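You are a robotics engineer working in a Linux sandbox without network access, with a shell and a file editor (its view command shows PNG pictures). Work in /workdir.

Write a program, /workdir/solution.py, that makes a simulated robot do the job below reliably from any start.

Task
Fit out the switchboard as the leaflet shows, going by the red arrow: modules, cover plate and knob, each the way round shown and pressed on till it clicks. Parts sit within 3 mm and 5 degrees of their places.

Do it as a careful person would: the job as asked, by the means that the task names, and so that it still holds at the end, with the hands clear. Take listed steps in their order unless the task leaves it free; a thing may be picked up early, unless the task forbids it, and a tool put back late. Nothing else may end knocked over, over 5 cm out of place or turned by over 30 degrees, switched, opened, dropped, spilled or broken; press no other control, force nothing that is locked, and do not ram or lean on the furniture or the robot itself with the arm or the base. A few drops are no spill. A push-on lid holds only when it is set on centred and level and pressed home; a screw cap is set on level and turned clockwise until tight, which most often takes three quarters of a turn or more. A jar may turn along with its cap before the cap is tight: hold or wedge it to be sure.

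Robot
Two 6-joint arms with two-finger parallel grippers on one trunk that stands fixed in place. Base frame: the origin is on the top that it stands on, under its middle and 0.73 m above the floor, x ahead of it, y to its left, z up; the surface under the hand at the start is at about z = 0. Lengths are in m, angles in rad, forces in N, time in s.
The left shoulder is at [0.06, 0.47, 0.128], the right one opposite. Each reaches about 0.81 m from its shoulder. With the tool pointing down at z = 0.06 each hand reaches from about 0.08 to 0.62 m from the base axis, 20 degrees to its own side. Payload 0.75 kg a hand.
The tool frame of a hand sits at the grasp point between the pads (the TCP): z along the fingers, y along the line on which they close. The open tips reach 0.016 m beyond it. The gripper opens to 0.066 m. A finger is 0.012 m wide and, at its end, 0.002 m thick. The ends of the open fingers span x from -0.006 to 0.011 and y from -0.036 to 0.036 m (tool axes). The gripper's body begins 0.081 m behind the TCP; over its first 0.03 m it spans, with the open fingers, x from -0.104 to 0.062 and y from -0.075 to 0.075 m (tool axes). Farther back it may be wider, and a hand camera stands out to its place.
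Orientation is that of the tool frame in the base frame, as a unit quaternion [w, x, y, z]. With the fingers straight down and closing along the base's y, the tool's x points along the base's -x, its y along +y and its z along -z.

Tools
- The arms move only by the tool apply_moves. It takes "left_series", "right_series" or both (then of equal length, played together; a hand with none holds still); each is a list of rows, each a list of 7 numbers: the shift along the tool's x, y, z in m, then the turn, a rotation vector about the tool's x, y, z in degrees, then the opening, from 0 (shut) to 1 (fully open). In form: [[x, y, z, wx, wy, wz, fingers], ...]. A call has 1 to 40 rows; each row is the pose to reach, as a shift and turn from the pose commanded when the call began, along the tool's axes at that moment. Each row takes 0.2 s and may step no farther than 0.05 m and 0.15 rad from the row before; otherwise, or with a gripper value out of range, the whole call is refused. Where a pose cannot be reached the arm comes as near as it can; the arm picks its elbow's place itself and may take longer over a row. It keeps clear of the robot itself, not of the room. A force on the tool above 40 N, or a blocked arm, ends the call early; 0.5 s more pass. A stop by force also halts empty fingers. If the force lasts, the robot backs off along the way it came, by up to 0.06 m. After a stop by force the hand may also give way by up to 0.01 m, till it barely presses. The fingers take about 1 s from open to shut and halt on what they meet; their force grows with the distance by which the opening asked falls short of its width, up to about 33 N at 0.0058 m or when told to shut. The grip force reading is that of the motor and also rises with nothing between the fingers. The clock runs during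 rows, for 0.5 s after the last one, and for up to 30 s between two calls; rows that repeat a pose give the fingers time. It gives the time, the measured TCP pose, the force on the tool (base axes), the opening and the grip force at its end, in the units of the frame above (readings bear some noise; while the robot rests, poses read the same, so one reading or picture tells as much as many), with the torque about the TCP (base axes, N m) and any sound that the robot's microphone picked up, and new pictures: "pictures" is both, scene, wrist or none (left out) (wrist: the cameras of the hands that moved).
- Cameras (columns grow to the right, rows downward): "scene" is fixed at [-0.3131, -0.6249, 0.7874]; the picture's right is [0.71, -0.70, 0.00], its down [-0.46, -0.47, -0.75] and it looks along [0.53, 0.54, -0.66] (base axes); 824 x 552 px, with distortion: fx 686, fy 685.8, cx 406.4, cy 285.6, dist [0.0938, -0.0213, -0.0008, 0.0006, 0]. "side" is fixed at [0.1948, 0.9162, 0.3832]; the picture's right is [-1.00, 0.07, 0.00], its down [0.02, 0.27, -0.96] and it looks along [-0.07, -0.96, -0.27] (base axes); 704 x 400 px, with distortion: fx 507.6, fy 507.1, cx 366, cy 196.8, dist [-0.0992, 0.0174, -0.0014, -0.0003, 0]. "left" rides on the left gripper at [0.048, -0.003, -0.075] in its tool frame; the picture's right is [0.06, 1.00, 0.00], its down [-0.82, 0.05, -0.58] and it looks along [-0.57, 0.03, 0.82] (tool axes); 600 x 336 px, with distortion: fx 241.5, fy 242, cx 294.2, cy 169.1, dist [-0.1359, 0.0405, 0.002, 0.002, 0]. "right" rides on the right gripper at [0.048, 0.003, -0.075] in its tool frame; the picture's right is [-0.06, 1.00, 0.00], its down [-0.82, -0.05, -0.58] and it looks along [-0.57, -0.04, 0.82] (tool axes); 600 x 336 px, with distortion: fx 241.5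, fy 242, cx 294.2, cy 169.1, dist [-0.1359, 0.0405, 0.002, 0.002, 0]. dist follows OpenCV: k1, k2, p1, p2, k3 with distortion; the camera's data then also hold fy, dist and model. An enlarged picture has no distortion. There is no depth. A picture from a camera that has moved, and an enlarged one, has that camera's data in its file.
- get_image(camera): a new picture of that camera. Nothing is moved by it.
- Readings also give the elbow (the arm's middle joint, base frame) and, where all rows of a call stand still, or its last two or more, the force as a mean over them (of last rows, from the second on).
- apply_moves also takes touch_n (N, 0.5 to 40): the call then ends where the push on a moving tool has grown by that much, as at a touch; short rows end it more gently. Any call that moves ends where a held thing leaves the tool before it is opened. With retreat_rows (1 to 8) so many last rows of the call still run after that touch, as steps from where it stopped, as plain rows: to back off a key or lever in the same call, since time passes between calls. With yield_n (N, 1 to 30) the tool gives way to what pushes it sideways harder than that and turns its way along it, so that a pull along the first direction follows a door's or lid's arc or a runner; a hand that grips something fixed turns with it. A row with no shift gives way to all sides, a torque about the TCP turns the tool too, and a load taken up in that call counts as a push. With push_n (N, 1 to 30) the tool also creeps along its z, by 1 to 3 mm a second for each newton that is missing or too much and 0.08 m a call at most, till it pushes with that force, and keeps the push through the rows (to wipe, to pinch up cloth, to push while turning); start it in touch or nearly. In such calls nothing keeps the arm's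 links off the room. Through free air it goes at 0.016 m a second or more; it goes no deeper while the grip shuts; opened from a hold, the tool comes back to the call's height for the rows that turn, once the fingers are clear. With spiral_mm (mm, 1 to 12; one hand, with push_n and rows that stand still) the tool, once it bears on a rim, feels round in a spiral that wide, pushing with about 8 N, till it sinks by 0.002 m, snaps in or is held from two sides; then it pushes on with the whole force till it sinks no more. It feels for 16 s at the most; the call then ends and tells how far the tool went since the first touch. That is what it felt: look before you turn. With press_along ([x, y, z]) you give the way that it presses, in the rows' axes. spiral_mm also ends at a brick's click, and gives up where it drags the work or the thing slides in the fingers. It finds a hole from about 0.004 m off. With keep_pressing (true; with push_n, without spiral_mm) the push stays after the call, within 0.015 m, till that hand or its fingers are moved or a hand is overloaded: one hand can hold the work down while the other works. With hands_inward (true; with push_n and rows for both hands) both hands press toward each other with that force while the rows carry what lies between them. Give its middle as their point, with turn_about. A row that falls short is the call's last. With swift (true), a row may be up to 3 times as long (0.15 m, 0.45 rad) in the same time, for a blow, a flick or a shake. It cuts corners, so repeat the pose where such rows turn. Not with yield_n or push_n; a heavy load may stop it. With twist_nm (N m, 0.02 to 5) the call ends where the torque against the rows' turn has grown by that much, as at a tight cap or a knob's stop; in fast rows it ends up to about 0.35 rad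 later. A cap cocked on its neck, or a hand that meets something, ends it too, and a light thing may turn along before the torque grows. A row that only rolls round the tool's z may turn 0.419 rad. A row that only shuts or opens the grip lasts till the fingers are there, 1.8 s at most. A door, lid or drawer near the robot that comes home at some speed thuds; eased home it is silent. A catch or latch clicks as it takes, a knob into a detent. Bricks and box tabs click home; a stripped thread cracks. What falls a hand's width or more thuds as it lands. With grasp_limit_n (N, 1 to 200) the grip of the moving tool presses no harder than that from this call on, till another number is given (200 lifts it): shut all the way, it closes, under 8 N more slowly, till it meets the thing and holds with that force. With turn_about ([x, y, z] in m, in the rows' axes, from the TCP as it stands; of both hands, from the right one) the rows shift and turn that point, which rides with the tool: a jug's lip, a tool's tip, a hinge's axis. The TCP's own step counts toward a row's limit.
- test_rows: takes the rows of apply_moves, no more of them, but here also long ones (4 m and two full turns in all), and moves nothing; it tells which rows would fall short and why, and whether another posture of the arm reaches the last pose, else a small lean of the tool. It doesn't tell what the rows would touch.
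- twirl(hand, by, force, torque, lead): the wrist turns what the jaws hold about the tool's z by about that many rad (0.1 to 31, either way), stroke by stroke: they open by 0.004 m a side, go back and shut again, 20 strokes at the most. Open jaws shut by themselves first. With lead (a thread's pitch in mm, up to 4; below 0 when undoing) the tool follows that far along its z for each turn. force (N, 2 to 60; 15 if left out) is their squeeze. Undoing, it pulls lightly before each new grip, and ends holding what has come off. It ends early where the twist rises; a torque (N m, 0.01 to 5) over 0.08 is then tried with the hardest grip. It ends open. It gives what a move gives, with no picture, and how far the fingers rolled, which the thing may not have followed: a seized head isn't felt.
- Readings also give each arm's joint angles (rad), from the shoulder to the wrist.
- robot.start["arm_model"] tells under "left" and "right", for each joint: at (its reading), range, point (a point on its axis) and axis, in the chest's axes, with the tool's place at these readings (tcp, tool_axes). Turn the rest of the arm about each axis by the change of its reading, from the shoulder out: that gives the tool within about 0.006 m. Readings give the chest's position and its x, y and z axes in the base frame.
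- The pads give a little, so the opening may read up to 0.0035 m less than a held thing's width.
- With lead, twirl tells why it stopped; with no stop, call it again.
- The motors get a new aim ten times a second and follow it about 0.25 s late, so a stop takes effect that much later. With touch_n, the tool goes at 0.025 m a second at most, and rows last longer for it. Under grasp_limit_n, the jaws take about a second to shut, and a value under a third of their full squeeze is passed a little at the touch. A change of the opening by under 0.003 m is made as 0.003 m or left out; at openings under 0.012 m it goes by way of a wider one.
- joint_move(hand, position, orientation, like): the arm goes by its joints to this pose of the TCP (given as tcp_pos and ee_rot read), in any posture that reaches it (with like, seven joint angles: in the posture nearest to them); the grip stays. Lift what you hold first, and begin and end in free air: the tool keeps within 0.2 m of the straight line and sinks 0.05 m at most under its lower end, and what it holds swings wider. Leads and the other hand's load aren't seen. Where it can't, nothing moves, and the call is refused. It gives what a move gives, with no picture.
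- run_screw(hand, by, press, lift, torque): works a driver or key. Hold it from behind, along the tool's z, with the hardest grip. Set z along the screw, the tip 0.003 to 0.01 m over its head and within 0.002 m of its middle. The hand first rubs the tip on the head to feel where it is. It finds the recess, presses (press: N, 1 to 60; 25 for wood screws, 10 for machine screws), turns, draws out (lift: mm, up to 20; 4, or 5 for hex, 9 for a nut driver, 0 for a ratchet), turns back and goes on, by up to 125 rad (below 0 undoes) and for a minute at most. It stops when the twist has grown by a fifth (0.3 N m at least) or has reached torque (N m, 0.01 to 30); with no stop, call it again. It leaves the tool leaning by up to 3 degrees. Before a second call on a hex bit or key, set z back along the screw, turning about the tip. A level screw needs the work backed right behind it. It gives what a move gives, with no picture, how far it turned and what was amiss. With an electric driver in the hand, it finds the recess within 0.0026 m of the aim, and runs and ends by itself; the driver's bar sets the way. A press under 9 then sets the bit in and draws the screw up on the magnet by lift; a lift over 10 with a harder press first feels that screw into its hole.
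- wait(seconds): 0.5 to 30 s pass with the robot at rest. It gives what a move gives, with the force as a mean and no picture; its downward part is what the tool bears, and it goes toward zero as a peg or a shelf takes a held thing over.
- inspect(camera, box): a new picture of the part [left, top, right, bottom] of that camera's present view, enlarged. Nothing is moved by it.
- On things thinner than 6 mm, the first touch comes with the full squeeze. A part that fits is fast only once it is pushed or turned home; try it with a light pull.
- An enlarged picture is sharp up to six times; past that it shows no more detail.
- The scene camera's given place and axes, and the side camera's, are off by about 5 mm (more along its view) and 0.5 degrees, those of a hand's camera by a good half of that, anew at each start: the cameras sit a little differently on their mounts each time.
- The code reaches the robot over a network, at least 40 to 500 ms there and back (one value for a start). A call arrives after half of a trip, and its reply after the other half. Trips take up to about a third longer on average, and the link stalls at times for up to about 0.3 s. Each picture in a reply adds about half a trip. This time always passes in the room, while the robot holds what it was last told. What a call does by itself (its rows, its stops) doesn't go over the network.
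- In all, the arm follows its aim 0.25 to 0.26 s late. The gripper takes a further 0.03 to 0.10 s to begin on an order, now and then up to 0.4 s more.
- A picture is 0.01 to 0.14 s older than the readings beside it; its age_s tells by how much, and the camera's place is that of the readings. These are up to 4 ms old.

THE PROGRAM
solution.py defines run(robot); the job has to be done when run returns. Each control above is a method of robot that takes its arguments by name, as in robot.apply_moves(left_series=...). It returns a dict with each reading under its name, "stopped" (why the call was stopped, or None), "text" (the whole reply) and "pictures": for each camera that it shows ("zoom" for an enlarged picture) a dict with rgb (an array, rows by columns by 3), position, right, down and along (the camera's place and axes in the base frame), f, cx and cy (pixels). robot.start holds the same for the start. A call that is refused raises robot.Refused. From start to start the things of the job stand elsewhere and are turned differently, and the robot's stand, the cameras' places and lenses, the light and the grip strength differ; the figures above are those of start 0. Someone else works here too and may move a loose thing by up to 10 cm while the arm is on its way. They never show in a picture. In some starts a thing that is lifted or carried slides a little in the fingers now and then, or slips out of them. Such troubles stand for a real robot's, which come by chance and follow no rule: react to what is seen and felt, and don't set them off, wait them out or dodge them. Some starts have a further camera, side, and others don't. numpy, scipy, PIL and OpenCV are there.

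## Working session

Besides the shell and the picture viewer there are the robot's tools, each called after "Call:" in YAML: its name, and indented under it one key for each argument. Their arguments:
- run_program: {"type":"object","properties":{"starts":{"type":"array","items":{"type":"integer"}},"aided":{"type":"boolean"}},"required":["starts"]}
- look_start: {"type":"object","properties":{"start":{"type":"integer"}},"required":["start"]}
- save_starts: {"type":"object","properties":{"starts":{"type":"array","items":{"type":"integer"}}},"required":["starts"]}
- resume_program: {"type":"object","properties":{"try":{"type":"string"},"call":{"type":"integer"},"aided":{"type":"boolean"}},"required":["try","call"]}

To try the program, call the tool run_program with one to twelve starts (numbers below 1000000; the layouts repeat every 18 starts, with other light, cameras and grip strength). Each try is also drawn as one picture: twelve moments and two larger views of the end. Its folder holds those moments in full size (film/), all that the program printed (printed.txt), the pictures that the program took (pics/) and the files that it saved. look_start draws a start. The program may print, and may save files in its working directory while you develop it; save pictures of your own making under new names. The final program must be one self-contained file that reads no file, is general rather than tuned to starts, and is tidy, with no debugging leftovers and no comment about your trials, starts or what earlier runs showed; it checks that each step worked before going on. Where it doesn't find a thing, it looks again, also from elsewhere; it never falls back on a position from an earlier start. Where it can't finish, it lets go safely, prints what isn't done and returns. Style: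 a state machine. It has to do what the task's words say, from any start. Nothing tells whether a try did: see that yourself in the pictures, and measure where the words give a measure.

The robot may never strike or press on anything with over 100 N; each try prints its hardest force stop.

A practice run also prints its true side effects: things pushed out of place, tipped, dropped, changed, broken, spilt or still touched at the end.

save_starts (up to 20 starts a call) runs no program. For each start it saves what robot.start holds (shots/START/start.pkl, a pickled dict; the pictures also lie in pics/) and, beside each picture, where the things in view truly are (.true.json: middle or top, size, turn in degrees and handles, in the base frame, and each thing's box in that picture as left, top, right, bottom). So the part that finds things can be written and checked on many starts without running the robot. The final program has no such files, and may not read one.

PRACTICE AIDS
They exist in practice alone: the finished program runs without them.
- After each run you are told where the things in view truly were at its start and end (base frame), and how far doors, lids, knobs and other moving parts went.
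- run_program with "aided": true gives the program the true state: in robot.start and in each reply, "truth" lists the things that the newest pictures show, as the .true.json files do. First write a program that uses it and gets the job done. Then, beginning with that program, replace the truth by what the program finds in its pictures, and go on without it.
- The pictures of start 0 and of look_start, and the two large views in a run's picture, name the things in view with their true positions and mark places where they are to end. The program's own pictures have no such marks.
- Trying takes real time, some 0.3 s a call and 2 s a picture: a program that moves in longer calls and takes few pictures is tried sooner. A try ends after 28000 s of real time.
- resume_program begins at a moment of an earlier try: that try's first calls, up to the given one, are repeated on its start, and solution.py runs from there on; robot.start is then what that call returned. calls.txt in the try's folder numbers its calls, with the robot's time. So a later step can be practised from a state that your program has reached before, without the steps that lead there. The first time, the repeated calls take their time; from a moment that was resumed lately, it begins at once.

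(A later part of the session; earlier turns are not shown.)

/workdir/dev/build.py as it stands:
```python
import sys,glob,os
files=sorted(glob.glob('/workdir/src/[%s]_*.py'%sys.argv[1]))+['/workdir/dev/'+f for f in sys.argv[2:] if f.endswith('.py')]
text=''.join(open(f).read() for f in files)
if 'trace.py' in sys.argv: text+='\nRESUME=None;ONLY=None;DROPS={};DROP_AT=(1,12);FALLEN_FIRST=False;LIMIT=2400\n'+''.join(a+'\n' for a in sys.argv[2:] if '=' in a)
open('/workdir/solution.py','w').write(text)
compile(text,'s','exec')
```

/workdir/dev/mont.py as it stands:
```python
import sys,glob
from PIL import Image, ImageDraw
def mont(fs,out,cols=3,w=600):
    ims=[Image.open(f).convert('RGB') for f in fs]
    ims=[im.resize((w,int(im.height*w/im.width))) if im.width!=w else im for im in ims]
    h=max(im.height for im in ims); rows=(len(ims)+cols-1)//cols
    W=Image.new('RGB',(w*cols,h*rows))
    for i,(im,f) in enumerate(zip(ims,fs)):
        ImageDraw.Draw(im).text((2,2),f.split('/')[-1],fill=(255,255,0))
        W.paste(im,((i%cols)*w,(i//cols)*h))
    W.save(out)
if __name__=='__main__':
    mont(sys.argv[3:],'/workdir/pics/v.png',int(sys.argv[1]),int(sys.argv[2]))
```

```bash
cd /workdir; python3 dev/build.py a-h dbg.py trace.py LIMIT=3000; cat dev/trace.py; cat dev/tr.sh; cat dev/dbg.py
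```

```text
import time, traceback, os
T0=time.time()
def mm(v): return np.round(np.asarray(v)/MM,1)
def ls(v,n=1): return str(np.round(np.asarray(v,float),n).tolist()).replace(', ',' ')
def wrapm(cls,name,after=None,before=None):
    f=getattr(cls,name)
    @functools.wraps(f)
    def g(self,*a,**k):
        b=before(self,*a,**k) if before else None
        r=f(self,*a,**k)
        if after: after(self,r,b,*a,**k)
        return r
    setattr(cls,name,g)
CALLS=[0]; LAST={}; DROP=[None]
class Counting:
    def __init__(s,r): s.r=r; s.start=r.start; s.Refused=r.Refused
    def __getattr__(s,n):
        def f(**k):
            CALLS[0]+=1; out=getattr(s.r,n)(**k)
            if n!='test_rows':
                e=[l for l in extra(out) if not l.startswith('stops so') and (n=='apply_moves' or l.startswith('heard'))]
                if e: log('   !',str(e)[:150])
            if out.get('truth'): LAST['truth']=out['truth']
            return out
        return f
LOGF=open('trace.txt','w')
def log(*a): print(*a,file=LOGF,flush=True)
def desc(T): return '%s y%d t%d'%(ls(T[:3,3]/MM),round(heading(T[:3,0])/DEG),round(tilt(T)/DEG))
_fa=find_again
def find_again(picture,shape,T,half,others=()):
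    f=_fa(picture,shape,T,half,others); name=shape.kind
    draw(picture,[(shape,f.pose,others)],name)
    g=gap(T,f.pose); log('   see',COUNT[0],name,'q%.2f v%.2f'%(f.quality,f.seen),ls(g[:3]/MM),ls(g[3:]/DEG)); return f
_s=search
def search(pictures,shape,place,half,rests,count=3,taken=(),others=()):
    kind=shape.kind; t=time.time(); r=_s(pictures,shape,place,half,rests,count,taken,others)
    if r or half<0.05 or len(pictures)>1:
        for picture in pictures if r or len(pictures)==1 else (): draw(picture,[(shape,f.pose,others) for f in r[:3 if len(rests)==1 else 1]],'search_'+kind)
        log('   search',COUNT[0],kind,ls(place/MM,0),'p%d n%d %.0fs'%(len(pictures),len(rests),time.time()-t),' | '.join('%.2f %s'%(f.quality,desc(f.pose)) for f in r[:4 if len(rests)==1 else 2]))
    return r
def after_views(j,pictures,b):
    ps=[copy.copy(p) for p in pictures]
    for p in ps: p.smooth=None; p.blind=p.blind.astype(np.uint8)
    truth(j.robot.robot.r,j)
    pickle.dump((ps,j.step.kind,j.base,j.assembly,j.floor,j.loose,LAST.get('all')),open('lost%04d.pkl'%CALLS[0],'wb'))
wrapm(Job,'base_views',after_views)
def rel(job):
    st=job.step; seat=job.move.goal; P=inv(seat)@job.arm.pose@job.move.held@shift(z=job.part.shape.low[2])
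    return '%s %s F%s'%(ls(mm(P[:3,3]-(0,0,st.entry+job.part.shape.low[2]))),ls(rotvec(P[:3,:3])/DEG),ls(job.arm.force,0))
JOB=[]
def after_desc(a,r,b,T,learn=0):
    j=JOB[0]
    log('   descend',learn,rel(j) if j.holds() else ls(gap(T,a.pose)[:3]/MM))
wrapm(Arm,'descend',after_desc)
wrapm(Arm,'sink',lambda a,r,b,T: log('   sink',rel(JOB[0])))
wrapm(Arm,'push',lambda a,r,b,T,F: log('   push',F,ls(mm(gap(T,a.pose)[:3])),ls(a.force,0)))
wrapm(Arm,'grip',lambda a,r,b,w: log('   grip',mm(w),mm(a.width)))
wrapm(Arm,'settle',lambda a,r,b,T,*x: log('   settle',ls(gap(T,a.pose)[:3]/MM),ls(a.force,0)))
wrapm(Arm,'clears_robot',lambda a,r,b,*x: r or log('   blocked by robot'))
wrapm(Job,'at_seat',lambda j,r,b: log('   off',None if r is None else ls(gap(j.base@j.step.seat,r)/([MM]*3+[DEG]*3))))
wrapm(Planner,'plan',lambda p,r,b,part,*x: log('   plan %s %.1fs'%(p.arm.side,time.time()-b),r and '%s w%d/%d z%s x%s'%('seat' if r.seats else 'bench '+desc(r.goal),r.width/MM,r.opening/MM,ls((part.pose@inv(r.held))[:3,2],2),ls((part.pose@inv(r.held))[:3,0]))),lambda *a: time.time())
RNG=np.random.default_rng(); _drive=Arm.drive
def drive(a,order,speed=0.2,rest=1):
    j=JOB[0]
    if DROP[0] is not None and j.holds() and a is j.arm and j.move and j.part in j.loose:
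        length=norm(gap(a.forward(a.order)[0],a.forward(order)[0])[:3])/speed+0.5
        if DROP[0]<length:
            _drive(a,a.order+(order-a.order)*DROP[0]/length,speed,0); DROP[0]=None
            log('   DROP',j.part.kind,desc(inv(j.base)@a.pose@j.move.held))
            a.opening=j.move.width+0.012
            try: _drive(a,a.order+(order-a.order)*0.05,speed,1)
            except Trouble: pass
            a.opening=0; _drive(a,a.order); raise Trouble('test drop')
        DROP[0]-=length
    _drive(a,order,speed,rest)
Arm.drive=drive
def truth(robot,job):
    r=robot.get_image(camera='scene'); CALLS[0]+=1
    LAST['all']=r.get('truth')
    log('   truth',*['%s y%d t%d'%(ls(np.array(t['centre'])/MM,0),t['yaw'],t['tilt']) for t in r.get('truth',[]) if job.steps and job.step.kind in t['name'].replace('regulator knob','knob') and 'board' not in t['name']])
def run(robot):
    import sys,types
    m=types.ModuleType(Job.__module__); m.__dict__.update(globals()); sys.modules[Job.__module__]=m
    job = Job(Counting(robot)); JOB.append(job)
    state = job.get_ready; armed=set(); notes=[]
    only=ONLY[RNG.integers(len(ONLY))] if ONLY and isinstance(ONLY[0],tuple) else ONLY
    if RESUME:
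        saved=pickle.load(open(RESUME,'rb')); name=saved.pop('state'); heard=saved.pop('heard'); vars(job).update(saved); job.robot=Listener(Counting(robot)); job.robot.heard=heard
        for a in job.arms: a.robot=job.robot
        state=getattr(job,name); job.plan_search()
    globals()['print']=lambda *a,**k: __import__('builtins').print(*a,**{'file':LOGF,**k})
    while state:
        name=state.__name__
        if only and name=='choose': job.steps=[s for i,s in enumerate(job.steps) if i in only]; only=None
        if name not in('choose','survey','resume'): log('%s %s call %d t %.0f'%(name,job.steps[0].kind if job.steps else '',CALLS[0],time.time()-T0))
        if name in ('approach','insert','press','recover') and time.time()-T0<LIMIT:
            d=dict(vars(job)); d.pop('robot'); d['agenda']=[]; d['state']=name; d['heard']=job.robot.heard
            keep=[(a.robot,a.lens.smooth) for a in job.arms]; sm=job.scene.smooth; job.scene.smooth=None
            for a in job.arms: a.robot=None; a.lens.smooth=None; a.reply={}
            pickle.dump(d,open('job%04d.pkl'%CALLS[0],'wb')); job.scene.smooth=sm
            for a,r in zip(job.arms,keep): a.robot,a.lens.smooth=r
        if name=='insert' and job.step not in armed:
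            armed.add(job.step); DROP[0]=RNG.uniform(*DROP_AT) if RNG.random()<DROPS.get(job.step.kind,DROPS.get('*',0)) else None
        if name=='press': DROP[0]=None
        if time.time()-T0>LIMIT: notes.append('TIME'); break
        try:
            state = state()
        except (Trouble, robot.Refused) as trouble:
            log('TROUBLE',trouble,[ '%s:%d'%(f.name,f.lineno) for f in traceback.extract_tb(trouble.__traceback__) if f.name not in('g','drive')][1:])
            job.trouble, state = trouble, job.recover
            notes.append('%s:%s'%(job.step.kind if job.steps else '','slip' if 'left the tool' in str(trouble) else str(trouble)[:34])); truth(robot,job)
    __import__('builtins').print('real %.0f s'%(time.time()-T0),'left',len(job.steps),dict(job.robot.heard),notes)
#!/bin/bash
# tr.sh run [head] : the short trace
grep -v -E '^   (see|settle|push|descend|grip|sink|blocked)|^test drop|^recover|^lose|^there is|^insert|^set_down|^get_ready|^find_base' /workdir/runs/$1/trace.txt | sed 's/TROUBLE test drop.*//; /^$/d' | cut -c1-170 | sed -n "${2:-1,200}p"

import pickle
from PIL import Image
np.set_printoptions(suppress=True,linewidth=200,precision=2)
COUNT=[0]
def draw(pic,items,name='d',scale=1):
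    im=np.clip(255*(pic.rgb/255.)**0.7,0,255).astype(np.uint8)
    for it in items:
        shape,T=it[:2]; e=Edges(pic,shape,T,it[2] if len(it)>2 else ())
        if len(e)==0: continue
        uv,n=e.image(T)
        for u,s in zip(uv,e.sign):
            cv2.circle(im,tuple((u*16).astype(int)),14,{1:(255,255,0),-1:(255,0,255),0:(0,255,255)}[int(s)],-1,cv2.LINE_AA,4)
    COUNT[0]+=1
    Image.fromarray(im).save('d%03d_%s.jpg'%(COUNT[0],name),quality=88)
def fmt(tw): return 'mm %s deg %s'%((tw[:3]/MM).round(2),(tw[3:]/DEG).round(2))
def extra(r): return [l for l in r['text'].split('\n') if not l.startswith(('left_','right_','chest','time','left joints','right joints','truth'))]
```

Call:
run_program:
  starts: [5,2,12,0,9,16]
  aided: true

```text
start 5: the program ran to its end; ended at 1378 s after 817 calls; force stops 0; side effects: none; picture: runs/024_start5/film.png
truly, at the start (base frame, m): switchboard base middle [0.184, 0.005, 0.032], turned -90.0 degrees; white switch module middle [0.314, 0.185, 0.021], turned -90.0 degrees; white switch module middle [0.314, 0.245, 0.021], turned -90.0 degrees; white switch module middle [0.229, 0.185, 0.021], turned -90.0 degrees; white switch module middle [0.229, 0.245, 0.021], turned -90.0 degrees; red indicator module middle [0.314, 0.305, 0.021], turned -90.0 degrees; grey blank module middle [0.229, 0.305, 0.019], turned -90.0 degrees; white socket module middle [0.139, 0.26, 0.019], turned -90.0 degrees; black charger module middle [0.109, -0.18, 0.019], turned -90.0 degrees; cream regulator module middle [0.139, 0.18, 0.025], turned -90.0 degrees; gold cover plate middle [0.264, -0.245, 0.021], turned -90.0 degrees; black regulator knob middle [-0.013, -0.278, 0.008], turned 137.0 degrees; switchboard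 leaflet middle [0.484, 0.0, 0.133], turned -91.0 degrees
truly, at the end (base frame, m): switchboard base middle [0.184, 0.005, 0.032], turned -90.0 degrees; white switch module middle [0.221, 0.039, 0.059], turned -90.0 degrees; white switch module middle [0.221, -0.006, 0.059], turned -90.0 degrees; white switch module middle [0.221, 0.062, 0.059], turned -89.0 degrees; white switch module middle [0.221, 0.017, 0.059], turned -89.0 degrees; red indicator module middle [0.147, 0.062, 0.059], turned -90.0 degrees; grey blank module middle [0.147, -0.051, 0.057], turned -89.0 degrees; white socket module middle [0.147, 0.028, 0.057], turned -90.0 degrees; black charger module middle [0.147, -0.017, 0.057], turned -89.0 degrees; cream regulator module middle [0.221, -0.04, 0.063], turned -90.0 degrees; gold cover plate middle [0.184, 0.005, 0.065], turned -90.0 degrees; black regulator knob middle [0.221, -0.04, 0.08], turned -89.0 degrees
real 1155 s left 0 {'heard': 11, 'snap': 11} []

start 2: the program ran to its end; ended at 1310 s after 848 calls; force stops 0; side effects: none; picture: runs/024_start2/film.png
truly, at the start (base frame, m): switchboard base middle [0.184, 0.005, 0.032], turned -90.0 degrees; white switch module middle [0.342, 0.161, 0.015], turned 4.0 degrees; white switch module middle [0.314, 0.245, 0.021], turned -90.0 degrees; white switch module middle [0.229, 0.185, 0.021], turned -90.0 degrees; white switch module middle [0.229, 0.245, 0.021], turned -90.0 degrees; red indicator module middle [0.314, 0.305, 0.021], turned -90.0 degrees; grey blank module middle [0.229, 0.305, 0.019], turned -90.0 degrees; white socket module middle [0.139, 0.26, 0.019], turned -90.0 degrees; black charger module middle [0.0, -0.181, 0.015], turned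 160.0 degrees; cream regulator module middle [0.139, 0.18, 0.025], turned -90.0 degrees; gold cover plate middle [0.264, -0.245, 0.021], turned -90.0 degrees; black regulator knob middle [0.107, -0.332, 0.012], turned -21.0 degrees; switchboard leaflet middle [0.483, 0.054, 0.133], turned -91.0 degrees
truly, at the end (base frame, m): switchboard base middle [0.184, 0.005, 0.032], turned -90.0 degrees; white switch module middle [0.221, -0.007, 0.059], turned -90.0 degrees; white switch module middle [0.221, 0.016, 0.059], turned -90.0 degrees; white switch module middle [0.221, 0.061, 0.059], turned -90.0 degrees; white switch module middle [0.221, 0.039, 0.059], turned -90.0 degrees; red indicator module middle [0.147, 0.061, 0.059], turned -90.0 degrees; grey blank module middle [0.147, -0.052, 0.057], turned -90.0 degrees; white socket module middle [0.147, 0.027, 0.057], turned -90.0 degrees; black charger module middle [0.147, -0.018, 0.057], turned 90.0 degrees; cream regulator module middle [0.221, -0.04, 0.063], turned -90.0 degrees; gold cover plate middle [0.184, 0.005, 0.065], turned -90.0 degrees; black regulator knob middle [0.221, -0.04, 0.08], turned -89.0 degrees
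real 959 s left 0 {'heard': 11, 'snap': 11} ['blank:a pose is out of reach', 'plate:slip']

start 12: the program ran to its end; ended at 1131 s after 827 calls; force stops 0; side effects: none; picture: runs/024_start12/film.png
truly, at the start (base frame, m): switchboard base middle [0.184, 0.005, 0.032], turned -90.0 degrees; white switch module middle [0.314, 0.185, 0.021], turned -90.0 degrees; white switch module middle [0.314, 0.245, 0.021], turned -90.0 degrees; white switch module middle [0.229, 0.185, 0.021], turned -90.0 degrees; white switch module middle [0.229, 0.245, 0.021], turned -90.0 degrees; red indicator module middle [0.314, 0.305, 0.021], turned -90.0 degrees; grey blank module middle [0.229, 0.305, 0.019], turned -90.0 degrees; white socket module middle [0.139, 0.26, 0.019], turned -90.0 degrees; black charger module middle [0.109, -0.18, 0.019], turned -90.0 degrees; cream regulator module middle [0.03, 0.092, 0.021], turned 179.0 degrees; gold cover plate middle [0.264, -0.245, 0.021], turned -90.0 degrees; black regulator knob middle [0.11, -0.326, 0.012], turned 75.0 degrees; switchboard leaflet middle [0.481, 0.0, 0.133], turned -90.0 degrees
truly, at the end (base frame, m): switchboard base middle [0.184, 0.005, 0.032], turned -90.0 degrees; white switch module middle [0.221, 0.039, 0.059], turned -90.0 degrees; white switch module middle [0.221, -0.006, 0.059], turned -89.0 degrees; white switch module middle [0.221, 0.061, 0.059], turned -90.0 degrees; white switch module middle [0.221, 0.016, 0.059], turned -89.0 degrees; red indicator module middle [0.147, 0.061, 0.059], turned -90.0 degrees; grey blank module middle [0.147, -0.052, 0.057], turned -90.0 degrees; white socket module middle [0.147, 0.028, 0.057], turned -90.0 degrees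; black charger module middle [0.147, -0.018, 0.057], turned -90.0 degrees; cream regulator module middle [0.221, -0.04, 0.063], turned -90.0 degrees; gold cover plate middle [0.184, 0.005, 0.065], turned -90.0 degrees; black regulator knob middle [0.221, -0.04, 0.08], turned -92.0 degrees
real 874 s left 0 {'heard': 11, 'snap': 11} ['regulator:slip', 'plate:slip']

start 0: the program ran to its end; ended at 1334 s after 1029 calls; force stops 0; side effects: none; picture: runs/024_start0/film.png
truly, at the start (base frame, m): switchboard base middle [0.184, 0.005, 0.032], turned -90.0 degrees; white switch module middle [0.368, 0.194, 0.016], turned 0.0 degrees; white switch module middle [0.314, 0.245, 0.021], turned -90.0 degrees; white switch module middle [0.229, 0.185, 0.021], turned -90.0 degrees; white switch module middle [0.229, 0.245, 0.021], turned -90.0 degrees; red indicator module middle [0.314, 0.305, 0.021], turned -90.0 degrees; grey blank module middle [0.229, 0.305, 0.019], turned -90.0 degrees; white socket module middle [0.139, 0.26, 0.019], turned -90.0 degrees; black charger module middle [0.109, -0.18, 0.019], turned -90.0 degrees; cream regulator module middle [0.139, 0.18, 0.025], turned -90.0 degrees; gold cover plate middle [0.264, -0.245, 0.021], turned -90.0 degrees; black regulator knob middle [0.082, -0.331, 0.012], turned 161.0 degrees
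truly, at the end (base frame, m): switchboard base middle [0.184, 0.005, 0.032], turned -90.0 degrees; white switch module middle [0.221, -0.006, 0.059], turned -90.0 degrees; white switch module middle [0.221, 0.017, 0.059], turned -89.0 degrees; white switch module middle [0.221, 0.062, 0.059], turned -90.0 degrees; white switch module middle [0.221, 0.039, 0.059], turned -89.0 degrees; red indicator module middle [0.147, 0.062, 0.059], turned -91.0 degrees; grey blank module middle [0.147, -0.051, 0.057], turned -90.0 degrees; white socket module middle [0.147, 0.028, 0.057], turned -90.0 degrees; black charger module middle [0.147, -0.017, 0.057], turned -90.0 degrees; cream regulator module middle [0.221, -0.04, 0.063], turned -90.0 degrees; gold cover plate middle [0.184, 0.005, 0.065], turned -90.0 degrees; black regulator knob middle [0.221, -0.04, 0.08], turned -91.0 degrees
real 1006 s left 0 {'heard': 13, 'snap': 12, 'pop': 1} ['switch:the fingers missed the switch', 'blank:a pose is out of reach', 'blank:a pose is out of reach']

start 9: the program ran to its end; ended at 1374 s after 775 calls; force stops 1, the hardest at 42 N; side effects: none; picture: runs/024_start9/film.png
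truly, at the start (base frame, m): switchboard base middle [0.184, 0.005, 0.032], turned -90.0 degrees; white switch module middle [0.341, 0.196, 0.016], turned 140.0 degrees; white switch module middle [0.314, 0.245, 0.021], turned -90.0 degrees; white switch module middle [0.229, 0.185, 0.021], turned -90.0 degrees; white switch module middle [0.229, 0.245, 0.021], turned -90.0 degrees; red indicator module middle [0.314, 0.305, 0.021], turned -90.0 degrees; grey blank module middle [0.229, 0.305, 0.019], turned -90.0 degrees; white socket module middle [0.139, 0.26, 0.019], turned -90.0 degrees; black charger module middle [0.109, -0.18, 0.019], turned -90.0 degrees; cream regulator module middle [0.139, 0.18, 0.025], turned -90.0 degrees; gold cover plate middle [0.264, -0.245, 0.021], turned -90.0 degrees; black regulator knob middle [0.008, -0.239, 0.008], turned 46.0 degrees
truly, at the end (base frame, m): switchboard base middle [0.184, 0.005, 0.032], turned -90.0 degrees; white switch module middle [0.3, 0.445, 0.011], turned 32.0 degrees; white switch module middle [0.359, 0.431, 0.011], turned 66.0 degrees; white switch module middle [0.336, 0.402, 0.011], turned 66.0 degrees; white switch module middle [0.39, 0.466, 0.021], turned -31.0 degrees; red indicator module middle [0.314, 0.305, 0.021], turned -90.0 degrees; grey blank module middle [0.229, 0.305, 0.019], turned -90.0 degrees; white socket module middle [0.139, 0.26, 0.019], turned -90.0 degrees; black charger module middle [0.109, -0.18, 0.019], turned -90.0 degrees; cream regulator module middle [0.139, 0.18, 0.025], turned -90.0 degrees; gold cover plate middle [0.264, -0.245, 0.021], turned -90.0 degrees; black regulator knob middle [0.008, -0.239, 0.008], turned 46.0 degrees
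real 1262 s left 11 {} ['switch:the base is not where it was', 'switch:the base is not where it was', 'switch:the base is not where it was', 'switch:the base is not where it was', 'switch:the base is not where it was', 'switch:the base is not where it was', 'switch:stopped in row 6 (left hand): the ']

start 16: the program ran to its end; ended at 1187 s after 884 calls; force stops 0; side effects: none; picture: runs/024_start16/film.png
truly, at the start (base frame, m): switchboard base middle [0.184, 0.005, 0.032], turned -90.0 degrees; white switch module middle [0.314, 0.185, 0.021], turned -90.0 degrees; white switch module middle [0.314, 0.245, 0.021], turned -90.0 degrees; white switch module middle [0.229, 0.185, 0.021], turned -90.0 degrees; white switch module middle [0.229, 0.245, 0.021], turned -90.0 degrees; red indicator module middle [0.314, 0.305, 0.021], turned -90.0 degrees; grey blank module middle [0.229, 0.305, 0.019], turned -90.0 degrees; white socket module middle [0.139, 0.26, 0.019], turned -90.0 degrees; black charger module middle [0.109, -0.18, 0.019], turned -90.0 degrees; cream regulator module middle [0.025, 0.107, 0.021], turned -13.0 degrees; gold cover plate middle [0.264, -0.245, 0.021], turned -90.0 degrees; black regulator knob middle [-0.033, -0.263, 0.008], turned 18.0 degrees; switchboard leaflet middle [0.488, 0.027, 0.133], turned -90.0 degrees
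truly, at the end (base frame, m): switchboard base middle [0.184, 0.005, 0.032], turned -90.0 degrees; white switch module middle [0.221, 0.039, 0.059], turned -89.0 degrees; white switch module middle [0.221, -0.007, 0.059], turned -91.0 degrees; white switch module middle [0.221, 0.061, 0.059], turned -91.0 degrees; white switch module middle [0.221, 0.016, 0.059], turned -90.0 degrees; red indicator module middle [0.147, 0.061, 0.059], turned -91.0 degrees; grey blank module middle [0.147, -0.052, 0.057], turned -91.0 degrees; white socket module middle [0.147, 0.027, 0.057], turned -91.0 degrees; black charger module middle [0.147, -0.018, 0.057], turned -91.0 degrees; cream regulator module middle [0.221, -0.04, 0.063], turned -90.0 degrees; gold cover plate middle [0.184, 0.005, 0.065], turned -90.0 degrees; black regulator knob middle [0.221, -0.04, 0.08], turned -89.0 degrees
real 915 s left 0 {'heard': 11, 'snap': 11} ['blank:a pose is out of reach', 'plate:slip']
```

```bash
cd /workdir; head -60 runs/024_start9/trace.txt | cut -c1-200; grep -h TROUBLE runs/024_start*/trace.txt | cut -c1-220
```

```text
get_ready switch call 0 t 0
find_base switch call 6 t 4
   search 1 base [290.0 120.0 4.0] p1 n1 0s 0.91 [189.5 15.1 65.2] y-90 t1
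   see 2 base q0.89 v0.97 [-1.0 -1.4 1.4] [0.4 -0.3 0.0]
   see 3 base q0.50 v0.52 [6.5 25.6 -8.7] [-0.2 -1.3 -3.8]
TROUBLE the base is not where it was ['find_base:1500', 'fix:1373']
   truth [341.0 196.0 16.0] y140 t95 [314.0 245.0 21.0] y-90 t0 [229.0 185.0 21.0] y-90 t0 [229.0 245.0 21.0] y-90 t0
recover switch call 16 t 15
   grip 66.0 66.1
find_base switch call 19 t 17
   search 4 base [290.0 120.0 4.0] p1 n1 0s 0.91 [189.5 15.2 65.2] y-90 t1
   see 5 base q0.89 v0.97 [-1.1 -1.5 1.5] [0.4 -0.3 0.0]
   see 6 base q0.48 v0.63 [5.2 0.4 -7.4] [-3.2 -2.0 -2.8]
TROUBLE the base is not where it was ['find_base:1500', 'fix:1373']
   truth [341.0 196.0 16.0] y140 t95 [314.0 245.0 21.0] y-90 t0 [229.0 185.0 21.0] y-90 t0 [229.0 245.0 21.0] y-90 t0
recover switch call 28 t 31
   grip 66.0 66.1
find_base switch call 31 t 33
   search 7 base [290.0 120.0 4.0] p1 n1 0s 0.91 [189.5 15.1 65.2] y-90 t1
   see 8 base q0.89 v0.97 [-1.1 -1.5 1.4] [0.4 -0.3 0.0]
   see 9 base q0.74 v0.47 [7.5 45.7 -8.2] [3.1 -2.4 -2.8]
   see 10 base q0.74 v0.48 [0.0 0.0 0.2] [0.2 -0.1 0.1]
   see 11 base q0.61 v0.56 [-13.8 4.8 5.4] [2.4 1.5 -1.9]
   search 12 switch [290.0 120.0 1.0] p1 n1 0s 0.92 [235.7 235.8 30.6] y-90 t1
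   search 13 plate [290.0 -120.0 13.0] p1 n1 1s 0.76 [271.3 -195.2 22.7] y-90 t0
   search 14 switch [290.0 360.0 1.0] p1 n1 1s 0.94 [321.0 296.4 30.3] y-90 t1 | 0.94 [235.6 295.9 30.6] y-90 t1 | 0.91 [235.9 236.0 30.3] y-90 t1
   search 15 indicator [290.0 360.0 1.0] p1 n1 0s 0.98 [320.8 356.3 30.6] y-90 t1
   search 16 blank [290.0 360.0 1.0] p1 n1 0s 0.97 [236.4 357.6 29.4] y90 t0
   search 17 regulator [50.0 120.0 1.0] p1 n1 0s 0.93 [144.6 229.1 32.3] y-90 t0
   search 18 charger [50.0 -120.0 1.0] p1 n1 1s 0.80 [115.6 -130.5 31.2] y90 t1
   search 19 socket [50.0 360.0 1.0] p1 n1 0s 0.93 [144.7 309.4 32.0] y-90 t0
   search 20 switch [290.0 120.0 1.0] p1 n1 0s 0.92 [235.7 235.8 30.5] y-90 t1
   search 21 switch [290.0 120.0 1.0] p1 n7 1s 0.92 [235.8 236.0 30.3] y-90 t1 | 0.70 [337.1 254.8 12.8] y129 t95
approach switch call 66 t 93
   plan left 0.1s seat w45/58 z[0.01 -0.0 -1.0] x[0.0 1.0 0.0]
   search 22 switch [236.0 236.0 0.0] p1 n1 0s 0.85 [234.9 251.4 33.3] y-91 t2
grasp switch call 72 t 99
   plan left 0.5s seat w45/58 z[0.0 0.0 -1.0] x[0.0 1.0 0.0]
   settle [0.1 -0.7 -1.5] [4.0 -4.0 -1.0]
   see 23 switch q0.92 v1.00 [0.0 -0.5 -0.7] [2.4 0.4 -0.1]
   settle [0.2 0.9 1.1] [-0.0 -1.0 3.0]
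   see 24 switch q0.89 v1.00 [0.4 -0.3 0.7] [-0.2 0.1 -0.2]
   settle [0.9 -0.4 0.5] [1.0 0.0 3.0]
   grip 0.0 44.1
   see 25 switch q0.96 v0.80 [0.1 0.2 -0.0] [-0.5 1.6 -0.0]
insert switch call 82 t 108
   see 26 switch q0.94 v0.80 [0.0 -0.0 -0.1] [0.0 -0.1 -0.0]
   see 27 base q0.46 v0.51 [0.1 -0.8 1.0] [-1.1 0.9 -0.5]
TROUBLE the base is not where it was ['insert:1652', 'look:1649', 'fix:1373']
   truth [341.0 196.0 16.0] y140 t95 [314.0 245.0 21.0] y-90 t0 [229.0 185.0 21.0] y-90 t0 [220.0 107.0 98.0] y-89 t1
recover switch call 88 t 116
set_down switch call 90 t 118
   see 28 switch q0.86 v0.80 [0.0 0.0 -0.0] [-0.0 0.0 0.0]
   settle [1.6 0.0 0.1] [1.0 0.0 3.0]
   grip 59.0 58.9
find_base switch call 99 t 130
   search 29 base [290.0 120.0 1.0] p1 n1 0s 0.90 [191.2 55.6 56.2] y-90 t0
   see 30 base q0.89 v0.97 [-0.4 -0.6 0.4] [-0.0 -0.0 0.0]
   see 31 base q0.57 v0.61 [0.6 -0.2 1.4] [-0.0 0.5 -0.2]
   see 32 base q0.59 v0.56 [0.1 0.1 -0.0] [-0.1 -0.2 0.1]
TROUBLE the fingers missed the switch ['grasp:1600']
TROUBLE a pose is out of reach ['insert:1657', 'descend:783', 'lead:778', 'reach:723']
TROUBLE a pose is out of reach ['insert:1657', 'descend:783', 'lead:777', 'reach:723']
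TROUBLE stopped in row 7 (left hand): the held thing left the tool; the commanded pose is now the measured one ['insert:1651', 'travel:1298', 'go:762']
TROUBLE stopped in row 5 (right hand): the held thing left the tool; the commanded pose is now the measured one ['grasp:1601', 'lift:803', 'go:762']
TROUBLE a pose is out of reach ['insert:1654', 'descend:783', 'lead:777', 'reach:723']
TROUBLE stopped in row 5 (right hand): the held thing left the tool; the commanded pose is now the measured one ['grasp:1601', 'lift:803', 'go:762']
TROUBLE a pose is out of reach ['insert:1654', 'descend:783', 'lead:777', 'reach:723']
TROUBLE stopped in row 6 (right hand): the held thing left the tool; the commanded pose is now the measured one ['insert:1651', 'travel:1298', 'go:762']
TROUBLE the base is not where it was ['find_base:1500', 'fix:1373']
TROUBLE the base is not where it was ['find_base:1500', 'fix:1373']
TROUBLE the base is not where it was ['insert:1652', 'look:1649', 'fix:1373']
TROUBLE the base is not where it was ['insert:1652', 'look:1649', 'fix:1373']
TROUBLE the base is not where it was ['insert:1652', 'look:1649', 'fix:1373']
TROUBLE the base is not where it was ['insert:1652', 'look:1649', 'fix:1373']
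TROUBLE stopped in row 6 (left hand): the force on the tool passed its limit at 42 N (the readings are from after the stop); the commanded pose is now the measured one ['set_down:1628', 'go:762']
```

```bash
cd /workdir; python3 dev/mont.py 2 700 runs/024_start9/d002_base.jpg runs/024_start9/d003_base.jpg runs/024_start9/d006_base.jpg runs/024_start9/d009_base.jpg runs/024_start9/d011_base.jpg runs/024_start9/d027_base.jpg; ls runs/024_start9/pics | head -20; cat src/c_vision.py
```

```text
000_left.json
000_left.png
000_right.json
000_right.png
000_scene.json
000_scene.png
000_side.json
000_side.png
003_zoom.json
003_zoom.png
007_zoom.json
007_zoom.png
009_zoom.json
009_zoom.png
012_zoom.json
012_zoom.png
018_zoom.json
018_zoom.png
019_scene.json
019_scene.png


# ------------------------------------------------------------------ vision

DARK = 25.0
PIXEL_NOISE = 1.5


def lookup(image, uv):
    """The image's values at any array of pixel positions."""
    flat = np.asarray(uv, np.float32).reshape(-1, 2)
    count = len(flat)
    flat = np.vstack([flat, np.zeros((-count % 1024 or 1024, 2), np.float32)]).reshape(-1, 1024, 2)
    values = cv2.remap(image, flat, None, cv2.INTER_LINEAR, borderMode=cv2.BORDER_REPLICATE)
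    return values.reshape(-1, *image.shape[2:])[:count].reshape(*uv.shape[:-1], *image.shape[2:])


class Picture:
    """A picture with its lens and its camera's pose."""

    def __init__(self, data):
        self.rgb = np.asarray(data["rgb"])
        self.size = np.array(self.rgb.shape[1::-1])
        self.focal = np.array([data["f"], data.get("fy", data["f"])], float)
        self.centre = np.array([data["cx"], data["cy"]], float)
        self.distortion = np.array(data.get("dist", np.zeros(5)), float)
        axes = np.column_stack([data["right"], data["down"], data["along"]])
        self.pose = pose(Rotation.from_matrix(axes).as_matrix(), data["position"])
        self.smooth = cv2.GaussianBlur(self.rgb.astype(np.float32), (0, 0), 0.8)
        self.blind = np.zeros(self.rgb.shape[:2], np.float32)

    @property
    def eye(self):
        return self.pose[:3, 3]

    def project(self, points):
        points = (points - self.eye) @ self.pose[:3, :3]
        flat = points[..., :2] / np.maximum(points[..., 2:], 1e-3)
        if self.distortion.any():
            k1, k2, p1, p2, k3 = self.distortion
            x, y = flat[..., 0], flat[..., 1]
            r2 = np.minimum(x * x + y * y, 3.5)
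            radial = 1 + r2 * (k1 + r2 * (k2 + r2 * k3))
            flat = np.stack([x * radial + 2 * p1 * x * y + p2 * (r2 + 2 * x * x),
                             y * radial + 2 * p2 * x * y + p1 * (r2 + 2 * y * y)], axis=-1)
        return flat * self.focal + self.centre

    def scale(self, points):
        """Pixels to a millimetre at these points."""
        return MM * self.focal[0] / max(np.median((points - self.eye) @ self.pose[:3, 2]), 0.02)

    def shows(self, uv, border=3):
        inside = ((uv >= border) & (uv < self.size - 1 - border)).all(axis=-1)
        return inside & (lookup(self.blind, uv) < 0.5)

    def clear(self, points, others):
        """Which points are in the picture and not behind the other things, given as shapes with their poses."""
        clear = self.shows(self.project(points))
        for other, T in others:
            back = inv(T)
            clear &= ~hidden(move(back, self.eye), move(back, points), other.boxes, 1.2 * MM)
        return clear

    def without(self, shape, T):
        """A copy that is blind to the edges of a known thing, so that they are not taken for another's."""
        edges, picture = Edges(self, shape, T), copy.copy(self)
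        ends = [self.project(move(T, edges.local + k * shape.spacing * MM * edges.along)) for k in (-0.6, 0.6)]
        picture.blind = cv2.polylines(self.blind.copy(), np.stack(ends, axis=1).round().astype(np.int32), False, 1.0,
                                      2 + int(2 * self.scale(T[:3, 3])))
        return picture

    def colours(self, points):
        return lookup(self.smooth, self.project(points))


class Edges:
    """The edge points of a shape that a picture shows when the shape has the pose T."""

    def __init__(self, picture, shape, T, others=(), limit=None):
        eye = move(inv(T), picture.eye)
        seen, point, across = shape.outline(eye)
        index = np.flatnonzero(seen)
        index = index[~hidden(eye, point[index], shape.boxes)]
        facing = len(index)
        index = index[picture.clear(move(T, point[index]), others)]
        self.share = len(index) / max(facing, 1)
        if limit and len(index) > limit:
            index = index[np.linspace(0, len(index) - 1, limit).astype(int)]
        self.local, self.across, self.along = point[index], across[index], shape.along[index]
        self.tags, self.sign, self.weight = shape.tags[index], shape.sign[index], shape.weight[index]
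        self.picture = picture

    def __len__(self):
        return len(self.local)

    def image(self, T):
        """Their pixels and outward normals."""
        uv, ahead, outside = (self.picture.project(move(T, self.local + step))
                              for step in (0, self.along * 1e-4, self.across * 1e-4))
        normal = unit(ahead - uv)[:, ::-1] * [1, -1]
        return uv, normal * np.sign(dots(normal, outside - uv))[:, None]

    def measure(self, T, reach):
        """For each point: how far its edge moves with the pose, how far off the picture's edge lies, how strong
        that is, and how many pixels the reach (mm) of the search is."""
        uv, normal = self.image(T)
        points = move(T, self.local)
        reach = max(2.0, reach * self.picture.scale(points))
        steps = np.arange(-np.ceil(reach) - 4, np.ceil(reach) + 4.01, 0.5)
        line = uv[:, None] + steps[:, None] * normal[:, None]
        aside = normal[:, None, ::-1] * [1, -1]
        profile = sum(lookup(self.picture.smooth, line + k * aside) for k in (-1.5, 0, 1.5)) / 3
        change = gaussian_filter1d(profile, 1.4, axis=1, order=1) * 7
        change /= gaussian_filter1d(profile, 8, axis=1).mean(axis=2, keepdims=True) + DARK
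        response = np.where(self.sign[:, None] == 0, np.sqrt((change ** 2).mean(axis=2)),
                            change.mean(axis=2) * self.sign[:, None])
        peak = np.zeros(response.shape, bool)
        peak[:, 1:-1] = (response[:, 1:-1] >= response[:, :-2]) & (response[:, 1:-1] > response[:, 2:])
        peak &= (np.abs(steps) <= reach) & (response > 0)
        merit = np.where(peak, np.sqrt(np.abs(response)) * np.exp(-0.5 * (steps / (0.7 * reach)) ** 2), 0)
        rows, best = np.arange(len(uv)), np.clip(merit.argmax(axis=1), 1, len(steps) - 2)
        before, at, after = (response[rows, best + k] for k in (-1, 0, 1))
        offset = steps[best] + 0.5 * np.clip(0.5 * (after - before) / np.maximum(2 * at - before - after, 1e-6), -1, 1)
        found = merit.max(axis=1) > 0
        linear = np.stack([dots(self.picture.project(points + 1e-5 * axis) - uv, normal) / 1e-5
                           for axis in np.eye(3)], axis=1)
        return (np.c_[linear, np.cross(points - T[:3, 3], linear)], np.where(found, offset, 0),
                np.where(found, at, 0), np.full(len(uv), reach))


def stiffness(shifts, turns):
    """How firmly a pose is held: the inverse variances for these spreads (mm, degrees) along the axes."""
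    return np.diag(np.r_[np.multiply(shifts, MM) * np.ones(3), np.multiply(turns, DEG) * np.ones(3)] ** -2.0)


class Fit:
    """A shape's pose, refined until its edges lie on those of one or more pictures.

    quality is the share of its edge points that found an edge, and seen the share of them in view.
    """

    def __init__(self, pictures, shape, T, hold, reaches, others=(), limit=400):
        self.pose, self.quality, self.seen = T, 0.0, 0.0
        self.tags, self.hits = np.array([]), np.array([])
        for reach in reaches:
            views = [Edges(picture, shape, self.pose, others, limit) for picture in pictures]
            views = [edges for edges in views if len(edges) >= 8]
            if not views:
                return
            rows, offsets, strengths, width = map(np.concatenate, zip(*(e.measure(self.pose, reach) for e in views)))
            weights = np.concatenate([edges.weight for edges in views])
            trust = np.clip((strengths - 0.03) / 0.15, 0, 1)
            left = offsets
            for scale in (0.6, 0.4, 0.3, 0.25, 0.25):
                weighed = rows.T * (weights * trust / (1 + (left / (scale * width)) ** 2) ** 2) / PIXEL_NOISE ** 2
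                step = np.linalg.solve(weighed @ rows + hold, weighed @ offsets + hold @ gap(self.pose, T))
                left = offsets - rows @ step
            self.pose = nudge(self.pose, step)
        self.tags = np.concatenate([edges.tags for edges in views])
        self.hits = trust * np.exp(-(left / (0.6 * width)) ** 2)
        self.quality = float(np.average(self.hits, weights=weights))
        self.seen = max(edges.share for edges in views)

    def share(self, tag):
        """The quality of the edges with this tag; None if hardly any of them are in view."""
        chosen = self.tags == tag
        return float(self.hits[chosen].mean()) if chosen.sum() >= 6 else None


def best_fit(fits):
    return max(fits, key=lambda fit: fit.quality)


class Plan:
    """A picture redrawn on a plane, with how strong an edge of each direction is at each place."""

    WAYS = 16

    def __init__(self, picture, plane, half, step):
        self.plane, self.eye, self.step, self.middle = plane, picture.eye, step, int(half / step)
        size = 2 * self.middle + 1
        axis = (np.arange(2 * size) - size + 0.5) * step / 2
        uv = picture.project(move(plane, np.stack([*np.meshgrid(axis, axis), np.zeros((2 * size,) * 2)], axis=-1)))
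        self.visible = cv2.erode(picture.shows(uv).astype(np.uint8), np.ones((5, 5), np.uint8))[::2, ::2] > 0
        level = cv2.GaussianBlur(np.log(lookup(picture.smooth, uv) + DARK), (0, 0), 1.0)
        level = cv2.resize(level, (size, size), interpolation=cv2.INTER_AREA)
        right, down = (cv2.Sobel(level, cv2.CV_32F, *way, scale=0.25) for way in ((1, 0), (0, 1)))
        signed, unsigned = [], []
        for angle in np.arange(self.WAYS) * 2 * np.pi / self.WAYS:
            cos, sin = float(np.cos(angle)), float(np.sin(angle))
            change, askew = right * cos + down * sin, np.sqrt(((down * cos - right * sin) ** 2).mean(axis=-1))
            signed.append(self.spread(change.mean(axis=-1) - askew))
            unsigned.append(self.spread(np.sqrt((change ** 2).mean(axis=-1)) - askew))
        self.maps = np.array([unsigned, signed, np.roll(signed, self.WAYS // 2, axis=0)])

    def spread(self, response):
        response = np.tanh(np.maximum(response, 0) / 0.15)
        response = 0.5 * response + 0.5 * cv2.dilate(response, np.ones((3, 3), np.uint8))
        return np.where(self.visible, response, np.float32(0.25))

    def project(self, points):
        eye, rays = move(inv(self.plane), self.eye), (points - self.eye) @ self.plane[:3, :3]
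        return (eye - rays * eye[2] / rays[..., 2:])[..., :2] / self.step + self.middle

    def clear(self, points, others):
        return np.ones(len(points), bool)

    def probes(self, shape, T):
        """The sign, direction, place and weight of some edge points of a shape."""
        edges = Edges(self, shape, T, limit=90)
        uv, normal = edges.image(T)
        ways = np.round(np.arctan2(normal[:, 1], normal[:, 0]) * self.WAYS / (2 * np.pi)).astype(int) % self.WAYS
        return edges.sign.astype(int), ways, np.round(uv).astype(int), edges.weight / edges.weight.sum()

    def scores(self, shape, T, shifts):
        """How well a shape matches at each of these shifts from a pose."""
        signs, ways, uv, weights = self.probes(shape, T)
        steps = np.round(self.project(T[:3, 3] + shifts) - self.project(T[:3, 3])).astype(int)
        u, v = np.clip(uv + steps[:, None], 0, 2 * self.middle).transpose(2, 0, 1)
        return self.maps[signs, ways, v, u] @ weights

    def sweep(self, shape, poses, half, count, taken=()):
        """Slides the shape over the plane in each of the poses. Returns the best scores with their poses."""
        span = int(half / self.step)
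        size, room = 2 * span + 1, self.middle - span
        best, chosen = np.zeros((size, size), np.float32), np.zeros((size, size), int)
        for number, T in enumerate(poses):
            signs, ways, uv, weights = self.probes(shape, T)
            score = np.zeros_like(best)
            for sign, way, (u, v), weight in zip(signs, ways, np.clip(uv - span, 0, 2 * room), weights):
                score = cv2.scaleAdd(self.maps[sign, way, v:v + size, u:u + size], weight, score)
            chosen[score > best] = number
            best = np.maximum(best, score)
        for point in taken:
            u, v = self.project(point) - room
            cv2.circle(best, (int(u), int(v)), int(15 * MM / self.step), 0, -1)
        finds = []
        while len(finds) < count and best.max() > 0.3:
            v, u = np.unravel_index(best.argmax(), best.shape)
            offset = self.plane[:3, :2] @ [u - span, v - span] * self.step
            finds.append((float(best[v, u]), moved(poses[chosen[v, u]], offset)))
            cv2.circle(best, (int(u), int(v)), 5, 0, -1)
        return finds
```

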